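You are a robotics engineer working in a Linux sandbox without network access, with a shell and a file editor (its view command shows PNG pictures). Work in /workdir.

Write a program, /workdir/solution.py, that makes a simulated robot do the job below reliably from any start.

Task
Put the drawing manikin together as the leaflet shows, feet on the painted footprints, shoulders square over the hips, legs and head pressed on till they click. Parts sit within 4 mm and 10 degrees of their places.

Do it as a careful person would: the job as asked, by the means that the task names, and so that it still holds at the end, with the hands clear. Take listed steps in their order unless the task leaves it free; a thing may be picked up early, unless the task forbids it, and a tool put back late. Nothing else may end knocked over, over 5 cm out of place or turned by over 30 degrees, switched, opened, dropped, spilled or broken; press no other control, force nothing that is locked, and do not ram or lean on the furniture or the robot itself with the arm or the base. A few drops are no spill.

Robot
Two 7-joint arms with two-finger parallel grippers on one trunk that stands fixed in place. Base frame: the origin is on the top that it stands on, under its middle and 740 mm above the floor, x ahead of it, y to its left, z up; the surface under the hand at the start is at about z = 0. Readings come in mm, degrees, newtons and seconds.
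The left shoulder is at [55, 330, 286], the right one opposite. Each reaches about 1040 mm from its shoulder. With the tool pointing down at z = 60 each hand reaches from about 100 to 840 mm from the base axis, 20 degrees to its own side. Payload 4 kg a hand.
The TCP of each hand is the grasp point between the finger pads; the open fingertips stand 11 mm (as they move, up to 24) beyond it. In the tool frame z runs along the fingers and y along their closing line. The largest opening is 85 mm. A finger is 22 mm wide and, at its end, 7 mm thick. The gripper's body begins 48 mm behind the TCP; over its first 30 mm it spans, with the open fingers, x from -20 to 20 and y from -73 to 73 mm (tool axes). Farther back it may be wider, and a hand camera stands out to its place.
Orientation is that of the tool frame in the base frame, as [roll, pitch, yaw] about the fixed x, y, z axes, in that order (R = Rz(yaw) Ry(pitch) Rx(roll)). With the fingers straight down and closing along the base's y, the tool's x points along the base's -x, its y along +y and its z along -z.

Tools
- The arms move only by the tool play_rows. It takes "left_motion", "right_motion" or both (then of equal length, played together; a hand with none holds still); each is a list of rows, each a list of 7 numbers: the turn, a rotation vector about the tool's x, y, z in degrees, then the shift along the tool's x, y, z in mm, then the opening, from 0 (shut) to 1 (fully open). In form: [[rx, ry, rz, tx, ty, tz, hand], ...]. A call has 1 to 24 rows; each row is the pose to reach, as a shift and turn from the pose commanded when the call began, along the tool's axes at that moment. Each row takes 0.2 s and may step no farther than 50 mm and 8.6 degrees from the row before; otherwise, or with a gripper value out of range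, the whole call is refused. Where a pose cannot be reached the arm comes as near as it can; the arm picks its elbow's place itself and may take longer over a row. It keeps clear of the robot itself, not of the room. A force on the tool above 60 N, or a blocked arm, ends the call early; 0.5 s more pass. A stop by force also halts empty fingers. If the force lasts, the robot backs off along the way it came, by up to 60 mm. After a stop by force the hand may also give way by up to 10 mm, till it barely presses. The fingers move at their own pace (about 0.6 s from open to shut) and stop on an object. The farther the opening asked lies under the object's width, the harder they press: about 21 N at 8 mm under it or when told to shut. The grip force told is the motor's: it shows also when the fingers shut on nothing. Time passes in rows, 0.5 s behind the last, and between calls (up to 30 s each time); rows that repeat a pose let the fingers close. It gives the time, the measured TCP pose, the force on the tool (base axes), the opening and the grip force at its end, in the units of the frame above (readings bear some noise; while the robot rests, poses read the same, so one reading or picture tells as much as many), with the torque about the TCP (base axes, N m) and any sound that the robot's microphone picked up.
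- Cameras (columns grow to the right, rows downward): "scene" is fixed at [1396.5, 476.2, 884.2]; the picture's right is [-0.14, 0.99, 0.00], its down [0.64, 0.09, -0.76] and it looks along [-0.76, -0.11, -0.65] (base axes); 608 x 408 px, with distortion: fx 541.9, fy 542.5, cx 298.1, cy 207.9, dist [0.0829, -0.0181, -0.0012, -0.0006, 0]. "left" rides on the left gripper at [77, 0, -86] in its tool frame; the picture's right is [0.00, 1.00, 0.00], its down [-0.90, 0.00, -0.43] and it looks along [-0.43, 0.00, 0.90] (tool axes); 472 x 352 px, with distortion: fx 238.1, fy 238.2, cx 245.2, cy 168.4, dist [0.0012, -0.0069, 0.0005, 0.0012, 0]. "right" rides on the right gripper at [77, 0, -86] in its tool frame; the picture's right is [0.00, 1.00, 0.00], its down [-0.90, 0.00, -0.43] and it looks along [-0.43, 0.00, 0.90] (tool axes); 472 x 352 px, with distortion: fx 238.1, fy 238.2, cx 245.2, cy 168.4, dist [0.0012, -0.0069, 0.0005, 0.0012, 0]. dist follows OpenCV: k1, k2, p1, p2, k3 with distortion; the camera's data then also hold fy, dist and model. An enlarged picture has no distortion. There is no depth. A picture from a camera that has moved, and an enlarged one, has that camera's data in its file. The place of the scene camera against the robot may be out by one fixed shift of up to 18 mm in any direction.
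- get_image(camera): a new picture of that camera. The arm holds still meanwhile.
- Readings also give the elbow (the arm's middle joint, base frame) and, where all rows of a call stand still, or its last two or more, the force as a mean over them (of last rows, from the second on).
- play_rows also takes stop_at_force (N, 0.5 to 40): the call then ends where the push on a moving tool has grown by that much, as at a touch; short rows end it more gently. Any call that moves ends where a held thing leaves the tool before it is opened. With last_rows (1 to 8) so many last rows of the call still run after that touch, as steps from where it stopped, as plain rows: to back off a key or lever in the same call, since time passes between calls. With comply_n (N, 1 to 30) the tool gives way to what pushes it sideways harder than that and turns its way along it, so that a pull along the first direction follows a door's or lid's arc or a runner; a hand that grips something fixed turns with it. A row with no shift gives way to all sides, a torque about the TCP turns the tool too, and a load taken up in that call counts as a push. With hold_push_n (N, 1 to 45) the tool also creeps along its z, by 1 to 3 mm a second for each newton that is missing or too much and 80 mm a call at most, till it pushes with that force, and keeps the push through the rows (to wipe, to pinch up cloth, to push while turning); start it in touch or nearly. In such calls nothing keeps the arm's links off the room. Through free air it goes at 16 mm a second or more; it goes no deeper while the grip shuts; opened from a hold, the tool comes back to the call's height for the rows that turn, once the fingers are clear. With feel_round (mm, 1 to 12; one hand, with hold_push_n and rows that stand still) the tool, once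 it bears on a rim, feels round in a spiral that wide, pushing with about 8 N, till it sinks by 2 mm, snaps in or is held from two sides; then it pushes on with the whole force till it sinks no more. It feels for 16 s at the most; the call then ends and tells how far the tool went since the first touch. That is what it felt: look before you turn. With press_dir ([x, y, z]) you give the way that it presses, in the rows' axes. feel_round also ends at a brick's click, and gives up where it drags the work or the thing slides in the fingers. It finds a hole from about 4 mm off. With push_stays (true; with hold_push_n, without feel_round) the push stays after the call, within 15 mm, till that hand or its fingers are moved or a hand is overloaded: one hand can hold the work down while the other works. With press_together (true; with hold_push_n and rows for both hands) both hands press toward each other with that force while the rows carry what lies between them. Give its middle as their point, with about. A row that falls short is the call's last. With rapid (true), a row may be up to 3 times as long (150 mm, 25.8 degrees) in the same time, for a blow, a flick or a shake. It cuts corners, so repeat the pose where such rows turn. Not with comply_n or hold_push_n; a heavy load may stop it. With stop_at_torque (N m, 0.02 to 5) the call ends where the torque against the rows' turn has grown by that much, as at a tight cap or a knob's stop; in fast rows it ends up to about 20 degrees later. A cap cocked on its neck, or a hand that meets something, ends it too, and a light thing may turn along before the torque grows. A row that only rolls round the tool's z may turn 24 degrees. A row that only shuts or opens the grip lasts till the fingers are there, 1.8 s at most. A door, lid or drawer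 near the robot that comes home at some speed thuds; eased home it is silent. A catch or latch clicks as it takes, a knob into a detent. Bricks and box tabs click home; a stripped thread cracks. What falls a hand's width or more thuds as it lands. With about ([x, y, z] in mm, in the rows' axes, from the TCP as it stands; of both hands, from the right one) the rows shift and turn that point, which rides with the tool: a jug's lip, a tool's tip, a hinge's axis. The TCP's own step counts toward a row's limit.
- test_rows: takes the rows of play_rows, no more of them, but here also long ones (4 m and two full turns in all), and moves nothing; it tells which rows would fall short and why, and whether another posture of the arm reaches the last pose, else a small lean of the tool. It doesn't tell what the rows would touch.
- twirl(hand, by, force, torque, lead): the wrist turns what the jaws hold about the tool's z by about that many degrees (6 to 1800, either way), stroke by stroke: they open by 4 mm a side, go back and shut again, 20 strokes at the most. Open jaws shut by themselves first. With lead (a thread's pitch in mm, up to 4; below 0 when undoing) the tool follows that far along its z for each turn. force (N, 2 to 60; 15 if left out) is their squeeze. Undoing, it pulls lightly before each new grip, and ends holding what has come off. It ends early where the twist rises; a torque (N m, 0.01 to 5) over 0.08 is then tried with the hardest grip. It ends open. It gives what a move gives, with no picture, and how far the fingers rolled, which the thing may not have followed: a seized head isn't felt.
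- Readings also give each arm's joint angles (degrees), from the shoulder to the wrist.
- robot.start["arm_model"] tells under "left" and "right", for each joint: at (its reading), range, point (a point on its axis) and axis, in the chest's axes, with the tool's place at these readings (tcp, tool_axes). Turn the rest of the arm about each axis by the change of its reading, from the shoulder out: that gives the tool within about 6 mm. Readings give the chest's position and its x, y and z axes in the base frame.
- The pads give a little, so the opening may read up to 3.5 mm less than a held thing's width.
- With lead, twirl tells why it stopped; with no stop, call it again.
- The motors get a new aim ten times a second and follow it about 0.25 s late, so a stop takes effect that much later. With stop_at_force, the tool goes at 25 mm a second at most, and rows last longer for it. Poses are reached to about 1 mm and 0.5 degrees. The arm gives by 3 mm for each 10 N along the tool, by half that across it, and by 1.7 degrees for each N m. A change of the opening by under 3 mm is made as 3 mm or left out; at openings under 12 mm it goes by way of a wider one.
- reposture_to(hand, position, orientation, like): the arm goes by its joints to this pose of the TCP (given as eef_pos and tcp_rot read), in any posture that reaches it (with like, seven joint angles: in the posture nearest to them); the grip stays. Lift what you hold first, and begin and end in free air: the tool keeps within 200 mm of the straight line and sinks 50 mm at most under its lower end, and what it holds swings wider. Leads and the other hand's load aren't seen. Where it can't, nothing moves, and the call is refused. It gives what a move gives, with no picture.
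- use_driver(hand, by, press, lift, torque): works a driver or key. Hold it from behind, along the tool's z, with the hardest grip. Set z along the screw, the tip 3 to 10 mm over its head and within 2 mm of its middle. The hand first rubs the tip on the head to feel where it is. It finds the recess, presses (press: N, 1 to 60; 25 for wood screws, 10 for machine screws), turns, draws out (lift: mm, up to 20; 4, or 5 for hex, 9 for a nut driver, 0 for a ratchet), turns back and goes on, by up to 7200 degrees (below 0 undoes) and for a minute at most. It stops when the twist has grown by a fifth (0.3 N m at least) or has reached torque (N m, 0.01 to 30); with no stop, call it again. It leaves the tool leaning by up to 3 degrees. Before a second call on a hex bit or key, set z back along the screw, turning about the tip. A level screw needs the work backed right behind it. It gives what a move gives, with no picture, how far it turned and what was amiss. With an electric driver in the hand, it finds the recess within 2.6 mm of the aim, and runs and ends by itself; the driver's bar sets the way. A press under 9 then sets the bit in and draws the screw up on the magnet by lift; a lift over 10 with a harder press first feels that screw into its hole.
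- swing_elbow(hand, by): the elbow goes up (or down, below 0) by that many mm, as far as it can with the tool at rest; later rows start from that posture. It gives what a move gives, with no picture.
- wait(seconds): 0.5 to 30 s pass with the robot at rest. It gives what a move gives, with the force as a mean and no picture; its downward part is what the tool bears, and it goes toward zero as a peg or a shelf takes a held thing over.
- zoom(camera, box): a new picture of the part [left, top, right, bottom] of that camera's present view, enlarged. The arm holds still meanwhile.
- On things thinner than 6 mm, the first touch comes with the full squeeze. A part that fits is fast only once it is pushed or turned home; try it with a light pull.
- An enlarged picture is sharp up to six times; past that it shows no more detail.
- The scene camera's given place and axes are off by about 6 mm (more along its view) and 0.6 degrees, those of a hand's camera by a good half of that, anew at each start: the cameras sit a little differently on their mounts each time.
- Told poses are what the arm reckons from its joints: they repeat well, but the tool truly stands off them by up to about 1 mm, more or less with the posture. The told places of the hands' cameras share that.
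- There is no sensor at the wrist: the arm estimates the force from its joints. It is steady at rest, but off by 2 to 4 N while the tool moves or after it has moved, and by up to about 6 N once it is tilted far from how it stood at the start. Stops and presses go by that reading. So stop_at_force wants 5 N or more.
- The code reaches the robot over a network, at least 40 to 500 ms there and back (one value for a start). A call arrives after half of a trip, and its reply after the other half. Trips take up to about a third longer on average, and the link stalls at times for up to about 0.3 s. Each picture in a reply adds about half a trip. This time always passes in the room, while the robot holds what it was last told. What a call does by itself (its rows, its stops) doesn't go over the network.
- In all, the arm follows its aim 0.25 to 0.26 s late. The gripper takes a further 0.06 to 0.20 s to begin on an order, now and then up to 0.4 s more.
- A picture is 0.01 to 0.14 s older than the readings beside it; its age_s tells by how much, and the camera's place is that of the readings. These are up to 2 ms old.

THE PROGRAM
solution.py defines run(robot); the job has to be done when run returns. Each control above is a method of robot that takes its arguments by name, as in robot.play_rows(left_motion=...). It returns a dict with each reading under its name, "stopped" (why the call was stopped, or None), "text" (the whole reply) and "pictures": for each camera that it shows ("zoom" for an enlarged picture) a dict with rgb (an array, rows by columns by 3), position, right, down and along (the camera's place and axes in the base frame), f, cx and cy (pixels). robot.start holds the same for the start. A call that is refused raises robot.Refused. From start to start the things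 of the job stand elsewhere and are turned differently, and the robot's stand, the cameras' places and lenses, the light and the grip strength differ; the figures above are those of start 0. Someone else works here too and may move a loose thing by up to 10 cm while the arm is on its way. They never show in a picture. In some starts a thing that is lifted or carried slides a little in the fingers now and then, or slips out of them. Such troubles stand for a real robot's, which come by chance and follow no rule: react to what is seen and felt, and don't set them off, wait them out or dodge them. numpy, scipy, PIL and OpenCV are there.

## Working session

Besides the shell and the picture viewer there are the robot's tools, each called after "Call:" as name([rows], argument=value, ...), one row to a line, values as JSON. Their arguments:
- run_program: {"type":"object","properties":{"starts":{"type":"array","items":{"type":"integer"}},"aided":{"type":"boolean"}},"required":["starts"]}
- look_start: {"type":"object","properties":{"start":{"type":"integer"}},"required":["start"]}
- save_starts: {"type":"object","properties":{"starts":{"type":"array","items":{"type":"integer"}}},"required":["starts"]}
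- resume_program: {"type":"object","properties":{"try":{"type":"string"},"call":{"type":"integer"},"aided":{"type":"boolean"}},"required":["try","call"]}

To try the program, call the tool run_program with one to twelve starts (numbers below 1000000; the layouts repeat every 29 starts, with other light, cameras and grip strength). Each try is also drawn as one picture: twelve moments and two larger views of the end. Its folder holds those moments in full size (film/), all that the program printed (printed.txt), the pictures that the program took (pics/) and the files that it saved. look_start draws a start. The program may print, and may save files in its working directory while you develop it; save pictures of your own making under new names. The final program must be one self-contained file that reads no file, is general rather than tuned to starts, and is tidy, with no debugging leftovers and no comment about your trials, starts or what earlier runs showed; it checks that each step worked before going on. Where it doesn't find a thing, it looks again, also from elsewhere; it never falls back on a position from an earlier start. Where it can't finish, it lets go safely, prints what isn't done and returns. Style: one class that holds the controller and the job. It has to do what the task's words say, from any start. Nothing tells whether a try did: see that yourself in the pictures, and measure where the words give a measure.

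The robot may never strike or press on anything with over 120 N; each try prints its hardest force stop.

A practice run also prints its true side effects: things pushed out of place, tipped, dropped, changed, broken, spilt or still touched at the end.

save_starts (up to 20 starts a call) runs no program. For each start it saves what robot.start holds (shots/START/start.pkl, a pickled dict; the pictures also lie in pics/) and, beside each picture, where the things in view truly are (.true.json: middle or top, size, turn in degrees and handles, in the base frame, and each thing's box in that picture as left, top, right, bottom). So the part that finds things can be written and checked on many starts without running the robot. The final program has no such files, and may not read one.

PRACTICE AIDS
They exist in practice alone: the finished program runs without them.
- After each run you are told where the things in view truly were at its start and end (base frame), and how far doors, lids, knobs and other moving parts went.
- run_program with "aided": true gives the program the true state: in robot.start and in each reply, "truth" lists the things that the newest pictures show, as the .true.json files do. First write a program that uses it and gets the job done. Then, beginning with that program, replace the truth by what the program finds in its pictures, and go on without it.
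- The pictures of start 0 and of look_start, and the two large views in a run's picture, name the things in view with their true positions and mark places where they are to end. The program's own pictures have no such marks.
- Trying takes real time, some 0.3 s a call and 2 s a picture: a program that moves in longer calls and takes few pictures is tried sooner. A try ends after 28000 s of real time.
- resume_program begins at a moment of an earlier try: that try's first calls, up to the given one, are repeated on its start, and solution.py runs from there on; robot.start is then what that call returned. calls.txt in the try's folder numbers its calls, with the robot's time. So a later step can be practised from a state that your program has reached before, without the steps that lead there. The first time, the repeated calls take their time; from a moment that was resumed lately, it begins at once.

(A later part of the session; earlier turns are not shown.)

```bash
cd /workdir; wc -l src/*.py dev/*.py; cat solution.py
```

```text
   305 src/10_head.py
   168 src/15_shapes.py
    79 src/17_parts.py
   187 src/20_vision.py
   168 src/25_detect.py
   358 src/30_motion.py
   243 src/40_look.py
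   320 src/50_job.py
   194 src/60_main.py
    61 dev/base.py
     2 dev/build.py
    55 dev/exp.py
   123 dev/fake.py
    19 dev/kin0.py
    14 dev/rectify.py
    13 dev/show.py
   126 dev/vis.py
  2435 total
import sys; sys.path.insert(0,'/workdir/dev')
from exp import *
def run(robot):
    b=Logged(robot)
    try:
        b.survey();b.report()
    finally: b.save()
```

```bash
cd /workdir; cat src/10_head.py src/15_shapes.py src/17_parts.py
```

```text
"""Puts the drawing manikin together. Lengths are in mm, angles in degrees unless noted."""
from functools import cache
from types import SimpleNamespace

import cv2
import numpy as np
from scipy.optimize import linprog
from scipy.sparse.csgraph import dijkstra
from scipy.spatial import ConvexHull
from scipy.spatial.distance import cdist
from scipy.spatial.transform import Rotation

HANDS = ("left", "right")
UP = np.array([0.0, 0.0, 1.0])
MAX_OPENING = 85.0
PICK_PLAY, PUT_PLAY = 14.0, 6.0  # how much wider than a part the fingers open to take it and to leave it
LINK_MARGIN = 8.0  # more room for the arm's links, whose places are known less well than the hand's
SWING = 10.0  # more room for the hand while the arm changes its posture
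JOINT_COSTS = np.array([0.3, 0.3, 0.2, 0.1, 0.15, 0.1, 0.1])


def changed(thing, **fields):
    """A copy of a record with some fields set anew."""
    return SimpleNamespace(**{**vars(thing), **fields})


# ---------------------------------------------------------------- poses

def unit(v):
    v = np.asarray(v, float)
    return v / np.maximum(np.linalg.norm(v, axis=-1, keepdims=True), 1e-9)


def pose(position=(0, 0, 0), axes=None):
    """A 4x4 pose."""
    result = np.eye(4)
    result[:3, 3] = position
    if axes is not None:
        result[:3, :3] = axes
    return result


def turn(axis, degrees):
    """A 4x4 turn about 'x', 'y' or 'z'."""
    i, j = {"x": (1, 2), "y": (2, 0), "z": (0, 1)}[axis]
    c, s = np.cos(np.radians(degrees)), np.sin(np.radians(degrees))
    result = np.eye(4)
    result[i, i], result[i, j], result[j, i], result[j, j] = c, -s, s, c
    return result


def shift(x=0.0, y=0.0, z=0.0):
    return pose((x, y, z))


def inverse(a):
    return pose(-a[:3, :3].T @ a[:3, 3], a[:3, :3].T)


def squared(a):
    """A pose rid of rounding errors."""
    return pose(a[:3, 3], Rotation.from_matrix(a[:3, :3]).as_matrix())


def apply(a, points):
    return np.asarray(points, float) @ a[:3, :3].T + a[:3, 3]


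def heading(a):
    return float(np.degrees(np.arctan2(a[1, 0], a[0, 0])))


def level(a):
    """A pose set flat on the table."""
    return shift(*a[:2, 3]) @ turn("z", heading(a))


def angle_between(u, v):
    return float(np.degrees(np.arccos(np.clip(unit(u) @ unit(v), -1, 1))))


def wrap(degrees, period=360.0):
    return (degrees + period / 2) % period - period / 2


def turning(a, b):
    """The angles between poses."""
    cosine = (np.sum(a[..., :3, :3] * b[..., :3, :3], (-2, -1)) - 1) / 2
    return np.degrees(np.arccos(np.clip(cosine, -1, 1)))


def apart(a, b):
    """Distance and angle between two poses."""
    return np.linalg.norm(a[:3, 3] - b[:3, 3]), turning(a, b)


def between(a, b, long_way=False, step=45.0, step_angle=8.0):
    """Poses from a (left out) to b; long_way rolls the tool the other way round."""
    x, y, z, w = Rotation.from_matrix(a[:3, :3].T @ b[:3, :3]).as_quat()
    roll = wrap(2 * np.degrees(np.arctan2(z, w)))
    lean = Rotation.from_matrix(b[:3, :3] @ turn("z", -roll)[:3, :3] @ a[:3, :3].T).as_rotvec()
    if long_way:
        roll -= np.copysign(360, roll)
    way = b[:3, 3] - a[:3, 3]
    turning = np.hypot(roll, np.degrees(np.linalg.norm(lean)))
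    count = int(max(np.linalg.norm(way) / step, turning / step_angle)) + 1
    return [pose(a[:3, 3] + way * s, Rotation.from_rotvec(lean * s).as_matrix() @ a[:3, :3]) @ turn("z", roll * s)
            for s in np.arange(1, count + 1) / count]


def block(place, half, corner=0.0):
    """An obstacle: a box about a pose, with its four edges along z rounded."""
    return SimpleNamespace(place=place, half=np.array(half, float) - (corner, corner, 0), corner=corner)


def rod(a, b, radius):
    a, b = np.asarray(a, float), np.asarray(b, float)
    axes = Rotation.align_vectors([b - a], [UP])[0].as_matrix()
    return block(pose((a + b) / 2, axes), (radius, radius, np.linalg.norm(b - a) / 2), radius)


def gaps(points, radii, blocks, far=60.0):
    """For each set of spheres (n, k, 3), its gap to each obstacle (n, blocks), capped at far."""
    result = np.full((len(points), len(blocks)), far)
    if not len(points):
        return result
    middles = points.mean(0)
    spread = np.linalg.norm(points - middles, axis=2).max(0) + radii
    for i, b in enumerate(blocks):
        near = box_distance(middles, b) - spread < far
        if near.any():
            result[:, i] = np.minimum((box_distance(points[:, near], b) - radii[near]).min(1), far)
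    return result


def box_distance(points, b):
    out = np.abs((points - b.place[:3, 3]) @ b.place[:3, :3]) - b.half
    return corner_distance(corner_distance(out[..., 0], out[..., 1]) - b.corner, out[..., 2])


def corner_distance(a, b):
    return np.hypot(np.maximum(a, 0), np.maximum(b, 0)) + np.minimum(np.maximum(a, b), 0)


def segment_distance(points, start, ends):
    """Distances of sets of points (n, k, 3) from the lines that run from one start to each of some ends (n, 3)."""
    points, lines = points - start, (ends - start)[:, None]
    share = np.clip((points * lines).sum(2) / (lines * lines).sum(2), 0, 1)
    return np.linalg.norm(points - share[..., None] * lines, axis=2)


def carry(poses, points):
    """Points (k, 3) as each of some poses (n, 4, 4) places them: (n, k, 3)."""
    return points @ poses[:, :3, :3].transpose(0, 2, 1) + poses[:, None, :3, 3]


# ---------------------------------------------------------------- the robot's build

CAMERA_MOUNT = shift(77, 0, -86) @ turn("y", -25.5) @ turn("z", 90)
UPPER_ARM, FOREARM, WRIST_TO_TCP = 420.8, 314.4, 309.5


def fingertip(opening):
    """How far the fingertips stand beyond the TCP."""
    return np.sqrt(57.15 ** 2 - (opening / 2 - 5.6) ** 2) - 32.75


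def hand_spheres(opening):
    """Spheres (x, y, z, radius) in the tool frame that cover the gripper, its camera and the wrist."""
    tip, side = fingertip(opening), opening / 2
    spheres = [(0, 0, -z, 43) for z in (90, 120, 150, 185, 220, 255)]
    spheres += [(55, 0, -112, 14), (84, 0, -97, 24), (-43, 0, -90, 23), (-43, 0, -110, 23)]
    for s in (-1, 1):
        spheres += [(x, s * (side + 3.6), tip - z, 3.6) for x in (-7.4, 7.4) for z in (5, 11, 18, 26, 34)]
        spheres += [(x, s * (side + 3.6), tip - 3.6, 3.6) for x in (-6, 0, 6)]
        spheres += [(0, s * (side + 7.5), tip - z, 7.5) for z in (13, 22, 31)]
        spheres += [(x, s * (side + 15), tip - 47, 12) for x in (-8, 8)]
        spheres += [(0, s * (side + 65) / 2, (tip - 112) / 2, 19), (0, s * 54, -70, 21), (0, s * 18, -67, 22),
                    (62, s * 26, -156, 28)]
    return np.array(spheres, float)


def jaws(width, play):
    """Spheres that cover the hand both on a part and opened round it."""
    return np.vstack([hand_spheres(width), hand_spheres(width + play)])


def hand_gap(tools, spheres, blocks):
    """For each tool pose, the least gap between the hand and some obstacles."""
    return gaps(carry(tools, spheres[:, :3]), spheres[:, 3], blocks, 5.0).min(1)


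def euler_zyz(axes, flipped):
    """Angles of the turns about z, y and z that give each of these matrices."""
    first = np.arctan2(axes[:, 1, 2], axes[:, 0, 2]) + flipped * np.pi
    second = np.arccos(np.clip(axes[:, 2, 2], -1, 1)) * (1 - 2 * flipped)
    third = np.arctan2(axes[:, 2, 1], -axes[:, 2, 0]) + flipped * np.pi
    return wrap(np.degrees(np.stack([first, second, third], 1)))


def read_arm(model, chest):
    """The arm's joint axes and tool pose with all joints at zero, in the base frame."""
    moved, points, axes = chest, [], []
    for point, axis, reading in zip(model["point"], unit(model["axis"]), model["at"]):
        points.append(apply(moved, point))
        axes.append(moved[:3, :3] @ axis)
        back = Rotation.from_rotvec(-axis * np.radians(reading)).as_matrix()
        moved = moved @ pose(point - back @ point, back)
    axes = np.array(axes)
    cross = np.array([np.cross(np.eye(3), axis) for axis in axes])
    tool = moved @ pose(model["tcp"], Rotation.from_matrix(np.array(model["tool_axes"]).T).as_matrix())
    return SimpleNamespace(points=np.array(points), axes=axes, cross=cross, tool=tool,
                           signs=np.sign(axes.sum(1)), limits=np.array(model["range"], float),
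                           shoulder=np.array([*points[0][:2], points[1][2]]))


def forward(arm, joints):
    """Joint points (n, 7, 3), joint axes (n, 7, 3) and tool poses (n, 4, 4) for joint angles (n, 7)."""
    count, radians = len(joints), np.radians(joints)
    turned, moved = np.tile(np.eye(3), (count, 1, 1)), np.zeros((count, 3))
    points, axes = np.empty((count, 7, 3)), np.empty((count, 7, 3))
    for i in range(7):
        points[:, i], axes[:, i] = turned @ arm.points[i] + moved, turned @ arm.axes[i]
        a = radians[:, i, None, None]
        turned = turned @ (np.eye(3) + np.sin(a) * arm.cross[i] + (1 - np.cos(a)) * (arm.cross[i] @ arm.cross[i]))
        moved = points[:, i] - turned @ arm.points[i]
    tools = np.tile(np.eye(4), (count, 1, 1))
    tools[:, :3, :3], tools[:, :3, 3] = turned @ arm.tool[:3, :3], turned @ arm.tool[:3, 3] + moved
    return points, axes, tools


def approach(arm, joints, goal, rounds=3):
    """Least joint motion toward a tool pose, as the arm itself does it; also tells the miss."""
    for i in range(rounds + 1):
        points, axes, tools = forward(arm, joints)
        spin = Rotation.from_matrix(goal[:3, :3] @ tools[:, :3, :3].transpose(0, 2, 1)).as_rotvec()
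        miss = np.hstack([goal[:3, 3] - tools[:, :3, 3], 300 * spin])
        if i == rounds:
            return joints, np.linalg.norm(miss, axis=1)
        jacobian = np.concatenate([np.cross(axes, tools[:, None, :3, 3] - points), 300 * axes], 2)
        square = jacobian.transpose(0, 2, 1) @ jacobian + 25 * np.eye(6)
        joints = joints + np.degrees(jacobian @ np.linalg.solve(square, miss[..., None]))[..., 0]


def within_reach(arm, tools):
    """Whether the wrist can get to where these tool poses need it."""
    reach = np.linalg.norm(tools[..., :3, 3] - WRIST_TO_TCP * tools[..., :3, 2] - arm.shoulder, axis=-1)
    return (reach > 250) & (reach < UPPER_ARM + FOREARM - 12)


def postures(arm, goal):
    """Joint angles that reach a tool pose, for a range of elbow places."""
    if not within_reach(arm, goal):
        return np.empty((0, 7))
    way = goal[:3, 3] - WRIST_TO_TCP * goal[:3, 2] - arm.shoulder
    reach = np.linalg.norm(way)
    along = way / reach
    above = unit(UP - along * along[2])
    swivel = np.radians(np.arange(-75, 76, 12.5))[:, None]
    foot = (UPPER_ARM ** 2 - FOREARM ** 2 + reach ** 2) / (2 * reach)
    outward = np.cos(swivel) * above + np.sin(swivel) * np.cross(along, above)
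    elbow = foot * along + np.sqrt(UPPER_ARM ** 2 - foot ** 2) * outward
    upper, lower = unit(elbow), unit(way - elbow)
    hinge = unit(np.cross(upper, lower))
    upper_axes, lower_axes = (np.stack([np.cross(hinge, z), hinge, z], 2) for z in (upper, lower))
    bend = np.degrees(np.arccos((upper * lower).sum(1)))[:, None]
    wrist = lower_axes.transpose(0, 2, 1) @ goal[:3, :3] @ arm.tool[:3, :3].T
    joints = np.vstack([np.hstack([euler_zyz(upper_axes, i), bend, euler_zyz(wrist, j)])
                        for i in (0, 1) for j in (0, 1)]) * arm.signs
    joints = joints[limit_room(arm, joints) > 0]
    if len(joints):
        joints, miss = approach(arm, joints, goal)
        joints = joints[miss < 1.5]
    return joints


def hanging_postures(arm):
    """A spread of postures with the tool pointing down; the first ones fold the arm in an upright plane."""
    folded = [(a, b, 0, c, 0, 0, 0) for a in range(-165, 166, 15) for b in (-24, 24) for c in (112, 124)]
    limits = np.array([(-170, -55, -150, 60, 0, 0, -150), (170, 55, 150, 140, 0, 0, 150)])
    joints = np.vstack([folded, np.random.default_rng(1).uniform(*limits, (3000, 7))])
    _, axes, tools = forward(arm, joints)
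    hinge, along = axes[:, 3] * arm.signs[3], tools[:, :3, 2]
    joints[:, 4] = np.degrees(np.arctan2(-hinge[:, 2], -np.cross(hinge, along)[:, 2])) * arm.signs[4]
    joints[:, 5] = np.degrees(np.arccos(-along[:, 2])) * arm.signs[5]
    return joints[limit_room(arm, joints) > 5]


def limit_room(arm, joints):
    """How far the nearest joint is from its end."""
    return np.minimum(joints - arm.limits[:, 0], arm.limits[:, 1] - joints).min(-1)


def link_spheres(points, axes):
    """Centres and radii of spheres along upper arm and forearm and round the rims of the elbow's drum."""
    shoulder, elbow, wrist, hinge = points[:, 1], points[:, 3], points[:, 5], axes[:, 3]
    centres = [shoulder + (elbow - shoulder) * s for s in (0.15, 0.25, 0.35, 0.45, 0.55, 0.66, 0.77, 0.88, 1.0)]
    centres += [elbow + (wrist - elbow) * s for s in (0.17, 0.34, 0.5, 0.67, 0.84, 1.0)]
    radii = [70, 66, 62, 56, 53, 55, 57, 58, 49, 56, 53, 48, 46, 48, 50]
    along = axes[:, 2]
    across = np.cross(hinge, along)
    centres += [elbow + s * hinge + 32 * (np.cos(a) * along + np.sin(a) * across)
                for s in (-51, 51) for a in np.arange(8) * np.pi / 4]
    centres += [elbow + s * hinge for s in (-24, 24)]
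    return np.stack(centres, 1), np.array(radii + [16] * 16 + [49] * 2)


# ---------------------------------------------------------------- shapes

AROUND = np.radians(np.arange(5.625, 360, 11.25))
CIRCLE = np.column_stack([np.cos(AROUND), np.sin(AROUND)])
SQUARISH = 2.73


def oval(z, a, b=None, power=2.0, at=(0, 0)):
    """A level circle, or a squarish oval with half axes a and b."""
    flat = np.sign(CIRCLE) * np.abs(CIRCLE) ** (2 / power) * (a, b or a) * 1.003 + at
    return np.column_stack([flat, np.full(len(flat), z)])


def rectangle(z, a, b, corner=0.0, at=(0, 0)):
    """A level rectangle with half sides a and b and rounded corners."""
    flat = np.sign(CIRCLE) * (a - corner, b - corner) + CIRCLE * corner + at
    flat = flat if corner else flat[::8]
    return np.column_stack([flat, np.full(len(flat), z)])


def solid(tone, *rings):
    """A convex piece spanned by rings of points. Its tone is a key of EDGE_SIGNS."""
    points = np.vstack(rings)
    hull = ConvexHull(points)
    return SimpleNamespace(tone=tone, points=points[hull.vertices], planes=np.unique(hull.equations.round(4), axis=0),
                           volume=hull.volume)


def turned(tone, *profile, at=(0, 0)):
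    """A convex piece turned about z, from pairs of height and radius."""
    return solid(tone, *(oval(z, radius, at=at) for z, radius in profile))


def peg(base, top, at=(0, 0)):
    return turned("steel", (base, 3), (top - 1, 3), (top, 2), at=at)


def mark(tone, ring, lift=0.05):
    """A line on a level face; lift leads from it up, or down, to the open air."""
    return SimpleNamespace(tone=tone, points=ring, lift=np.array([0, 0, lift]))


def form(pieces, marks=()):
    """A body made of convex pieces, with the marks that show on its faces."""
    centre = np.average([p.points.mean(0) for p in pieces], 0, [p.volume for p in pieces])
    return SimpleNamespace(pieces=pieces, marks=list(marks), points=np.vstack([p.points for p in pieces]), centre=centre)


def joined(things):
    """One body, in the base frame, of several things as they stand."""
    pieces, marks = [], []
    for thing in things:
        back = inverse(thing.place)
        pieces += [changed(p, points=apply(thing.place, p.points), planes=p.planes @ back)
                   for p in SHAPES[thing.kind].pieces]
        marks += [changed(m, points=apply(thing.place, m.points), lift=thing.place[:3, :3] @ m.lift)
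                  for m in SHAPES[thing.kind].marks]
    return form(pieces, marks)


def body_blocks(body, place):
    """Obstacles that cover a body."""
    blocks = []
    for piece in body.pieces:
        low, high = piece.points.min(0), piece.points.max(0)
        half, middle = (high - low) / 2, (high + low) / 2
        cut = half[0] + half[1] - np.abs(piece.points - middle)[:, :2].sum(1).max()
        blocks.append(block(place @ pose(middle), half, min(cut / 0.586, *half[:2])))
    return blocks


def body_spheres(body, place):
    """Spheres (x, y, z, radius) that fill a body."""
    spheres = []
    for piece in body.pieces:
        low, high = piece.points.min(0), piece.points.max(0)
        radius = max((high - low).min() / 2, 2.0)
        spans = np.maximum(high - low - 2 * radius, 0)
        steps = [m + np.linspace(-s, s, int(np.ceil(s / radius - 0.1)) + 1) / 2 for m, s in zip((low + high) / 2, spans)]
        spheres += [(*centre, radius) for centre in apply(place, np.stack(np.meshgrid(*steps), -1).reshape(-1, 3))]
    return np.array(spheres)


def finger_pads(opening):
    """The pads and the fingers behind them, in the tool frame."""
    tip, pieces = fingertip(opening), []
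    face = np.vstack([rectangle(0, 11, 19, 5.4, (0, tip - 19))[:16], [(-11, tip - 38, 0), (11, tip - 38, 0)]])
    for side in (-1, 1):
        inner = side * (opening / 2 + 0.3)
        pieces.append(solid("black", *(face[:, [0, 2, 1]] + (0, inner + side * y, 0) for y in (0, 6.8))))
        pieces.append(solid("black", *(rectangle(tip - z, 6.4, half, at=(0, inner + side * (6.8 + half)))
                                       for z, half in ((6, 2.6), (11, 3.6), (38, 3.6)))))
    return form(pieces)


def finger_links(opening):
    """Pieces that cover the palm and the links between it and the fingers."""
    tip, pieces = fingertip(opening), [solid("black", rectangle(-50, 21, 30), rectangle(-62, 26, 36))]
    for side in (-1, 1):
        inner = side * opening / 2
        pieces.append(solid("black", rectangle(tip - 38, 13.5, 5, at=(0, inner + side * 12)),
                            rectangle(tip - 54, 19.5, 8, at=(0, inner + side * 12)),
                            rectangle(-62, 19.5, 9, at=(0, side * 18))))
        pieces.append(solid("black", rectangle(tip - 43, 13.5, 8, at=(0, inner + side * 15)),
                            rectangle(-64, 13.5, 10, at=(0, side * 63))))
    return form(pieces)


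def lofted(*profile):
    """A piece of light wood with a squarish oval section, from triples of height and half axes."""
    return solid("light", *(oval(z, a, b, SQUARISH) for z, a, b in profile))


def mirrored(height, *profile):
    return profile + tuple((height - z, radius) for z, radius in profile)


def bore(height):
    """The marks of a countersunk hole through a part."""
    return [mark("hole", oval(1.3, 3.3), -1.4), mark("hole", oval(height - 1.3, 3.3), 1.4)]


LEAFLET_LEAN = turn("x", -26)
PLINTH_ON_BOARD, RACK_ON_BOARD = shift(0, 30, 10), shift(250, 80, 10)
TABLE = rectangle(0, 885, 390, at=(0, 130))

# Each shape's origin is where it is seated; z is up and a standing figure faces -y.
SHAPES = {
    "plinth": form(
        [turned("dark", (0, 62), (16, 62), (20, 57.8)), peg(20, 32, (-14, 0)), peg(20, 32, (14, 0))],
        [mark("white", rectangle(20, 10.8, 20.25, 6, (x, -12))) for x in (-14, 14)]),
    "rack": form([solid("dark", rectangle(0, 27.1, 13, 0.9), rectangle(125, 27.1, 13, 0.9))]),
    "board": form([solid("grey", rectangle(0, 380, 150), rectangle(10, 380, 150))]),
    "leaflet": form([solid("white", *(apply(LEAFLET_LEAN, rectangle(z, 210, 2, at=(0, 2))) for z in (0, 297)))]),
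    "stud": form([turned("dark", (0, 3.2), (9, 3.2))]),
    "leg": form([
        solid("light", *(rectangle(z, 8.45 - d, 20 - d, 5.8 - d, (0, -11))
                         for z, d in ((0, 1), (1, 0), (6.8, 0), (8.3, 1.4)))),
        turned("dark", (8.3, 6.7), (12.7, 7.35), (17.9, 6)),
        turned("light", (17.9, 6.2), (40.2, 7.95), (53, 8.7), (64.1, 7.45)),
        turned("dark", (64.1, 6), (66.5, 7.8), (71.2, 7.8), (73.8, 5.8)),
        turned("light", (73.8, 7.95), (96, 10.35), (112.2, 11.35), (120.5, 10.4)),
        turned("dark", (120.5, 10.3), (125.2, 8.8), (128.3, 7.45)), peg(128.3, 139)],
        [mark("crease", oval(128.3, 7.45))]),
    "hips": form([lofted((0, 24.85, 14.8), (4, 26.95, 16), (16, 25.95, 15.2), (28.1, 21.85, 12.95), (30.1, 19.3, 11.5)),
                  peg(30.1, 62)], [mark("crease", oval(30.1, 19.3, 11.5, SQUARISH))]),
    "ball": form([turned("dark", *mirrored(20, (0, 9.5), (3.4, 12.1), (6.7, 13.4), (9.8, 13.75)))],
                 bore(20) + [mark("crease", oval(20, 9.5)), mark("crease", oval(0, 9.5), -0.05)]),
    "chest": form([lofted((0, 15.4, 10.2), (3, 19.95, 11.9), (22.3, 26, 15.65), (36.3, 28.3, 16.9), (48, 28.3, 16.7),
                          (51, 26.4, 15.7)), peg(51, 73.3)],
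                  [mark("hole", rectangle(49.55, 1.65, 4.15, at=(x, 0)), 1.55) for x in (-19.1, 19.1)]
                  + [mark("crease", oval(51, 26.4, 15.7, SQUARISH))]),
    "arm": form([
        turned("dark", (6.1, 4), (2.55, 8), (-2, 9.35), (-4.1, 9.4), (-7.4, 9), (-11.5, 7.5), at=(20.5, 0)),
        turned("light", (-11.5, 7.6), (-25.9, 8), (-48.4, 6), at=(20.5, 0)),
        turned("dark", (-48.4, 4.3), (-50.2, 6.1), (-54.8, 6.1), (-56.5, 4.3), at=(20.5, 0)),
        turned("light", (-56.5, 6.05), (-66.4, 6.6), (-89.5, 4.2), at=(20.5, 0)),
        solid("light", *(oval(z, a, b, at=(20.5, 0)) for z, a, b in
                         ((-89.5, 2.5, 3.35), (-97.6, 4, 6.7), (-106.8, 3.6, 6), (-112.7, 1.8, 3)))),
        solid("steel", *(rectangle(z, 9.5, 3.7, at=(8.25, 0)) for z in (0, 3.3))),
        solid("steel", *(rectangle(z, 1.25, 3.7) for z in (-10, 0)))]),
    "neck": form([turned("dark", *mirrored(12, (0, 6.5), (1, 7.5)))], bore(12)),
    "head": form([turned("light", (0, 6.8), (4, 9.6), (11, 12.3), (19.5, 13.5), (23.5, 13.3), (28.5, 12.1),
                         (33.7, 8.9), (36.4, 4))],
                 [mark("crease", oval(28.5, 12.1)), mark("crease", oval(33.7, 8.9)), mark("hole", oval(1.3, 3.3), -1.4)]),
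}


# ---------------------------------------------------------------- parts

def part(seats, rests_on, entry, sites, spins=1, flips=False, clicks=False, drops=(0,)):
    """How a part joins the figure.

    seats: its poses on the plinth; rests_on: the parts that show where that is; entry: how far it slides on;
    sites: where to grip it, as x, z and the widths across y and x; spins and flips: how it may be turned;
    drops: how far above its seat it may be left to slide down its peg."""
    return SimpleNamespace(seats=seats, rests_on=rests_on, entry=entry, sites=sites, spins=spins, flips=flips,
                           clicks=clicks, drops=drops)


PARTS = {
    "leg": part([shift(x, 0, 20) for x in (-14, 14)], ["plinth"], 12, [(0, 110, 22.7, 22.7), (0, 48, 17.5, 17.5)],
                clicks=True),
    "hips": part([shift(z=148.3)], ["leg"], 10.7, [(0, 10, 32, 53.6)], spins=2),
    "ball": part([shift(z=178.4)], ["hips"], 32, [(0, 10, 27.5, 27.5)], spins=12, flips=True, drops=(0, 6)),
    "chest": part([shift(z=198.4)], ["hips", "ball"], 12, [(0, 40, 33.8, 56.6)], spins=2),
    "arm": part([turn("z", a) @ shift(19.1, 0, 249.4) for a in (0, 180)], ["chest"], 10,
                [(20.5, -4, 18.8, 18.8), (20.5, -26, 16, 16), (20.5, -62, 13, 13)]),
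    "neck": part([shift(z=249.4)], ["chest"], 22.3, [(0, 6, 15, 15)], spins=12, flips=True, drops=(0, 4, 8)),
    "head": part([shift(z=261.4)], ["chest", "neck"], 10.3, [(0, 19, 27, 27)], spins=12, clicks=True),
}
ORDER = [kind for kind in PARTS for _ in PARTS[kind].seats]
RACK_SLOTS = [RACK_ON_BOARD @ turn("z", a) @ shift(19.1, 0, 125.3) @ turn("y", 3) for a in (0, 180)]
STATIONS = np.array([(0, -20, 10), (230, -20, 10), (-230, -20, 10), (120, -150, 10), (-120, -150, 10), (120, 90, 10),
                     (-120, 90, 10), (400, -120, 10), (-400, -120, 10), (380, 120, 10), (-380, 120, 10)], float)


@cache
def symmetries(kind):
    """The poses in which a part fills the same room as it does unmoved."""
    spins = [turn("z", 360 * i / PARTS[kind].spins) for i in range(PARTS[kind].spins)]
    flip = shift(z=SHAPES[kind].points[:, 2].max()) @ turn("x", 180)
    return spins + [spin @ flip for spin in spins if PARTS[kind].flips]


def tilt(poses):
    """How far tools are from pointing straight down."""
    return np.degrees(np.arccos(np.clip(-poses[..., 2, 2], -1, 1)))


def is_upright(kind, place):
    """Whether a part stands as it does in the figure."""
    return place[2, 2] > 0.98 or (PARTS[kind].flips and place[2, 2] < -0.98)


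def is_hanging(thing):
    """Whether a loose thing is an arm on the rack."""
    return thing.kind == "arm" and thing.place[2, 3] > 100


def grips_of(thing):
    """Ways to grip a part as it rests: tool poses in its frame, each with its width, site and drawback."""
    up, found = thing.place[2, :3], []
    level = np.degrees(np.arctan2(up[1], up[0])) if np.hypot(*up[:2]) > 0.2 else 0.0
    offsets = (0,) if is_upright(thing.kind, thing.place) else (0, -4, 4)
    for rank, (x, z, across_y, across_x) in enumerate(PARTS[thing.kind].sites):
        for spin in np.arange(0, 360, 15) + level if across_y == across_x else (0, 90, 180, 270):
            width = across_x if spin % 180 == 90 else across_y
            for lean in range(-165, 181, 15):
                site = shift(x, 0, z) @ turn("z", spin) @ turn("y", lean) @ turn("x", 180)
                if tilt(thing.place @ site) < 62 and abs(up @ site[:3, 1]) < 0.45:
                    found += [SimpleNamespace(tool=site @ shift(off, 0, depth - fingertip(width)), width=width, site=site,
                                              drawback=25 * rank + (width - across_y) + 120 / depth + 8 * abs(off))
                              for depth in (4.5, 6, 8, 11, 15) for off in offsets]
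    return found


def room_blocks(board):
    """The table, the board, and the wall with its shelf, brackets and peg rail."""
    boxes = [((-2000, -2000, -500), (2000, 2000, 0)), ((-380, -150, 0), (380, 150, 10)),
             ((-2000, 524, 0), (2000, 1500, 2000)), ((-2000, 290, 737), (2000, 1500, 2000)),
             ((-510, 500, 405), (130, 1500, 510))]
    boxes += [((x - 25, 430, 432), (x + 25, 1500, 482)) for x in (-390, -190, 10)]
    boxes += [((x - 60, 390, 590), (x + 60, 1500, 800)) for x in (-620, 620)]
    return [block(board @ pose(np.add(low, high) / 2), np.subtract(high, low) / 2) for low, high in boxes]
```

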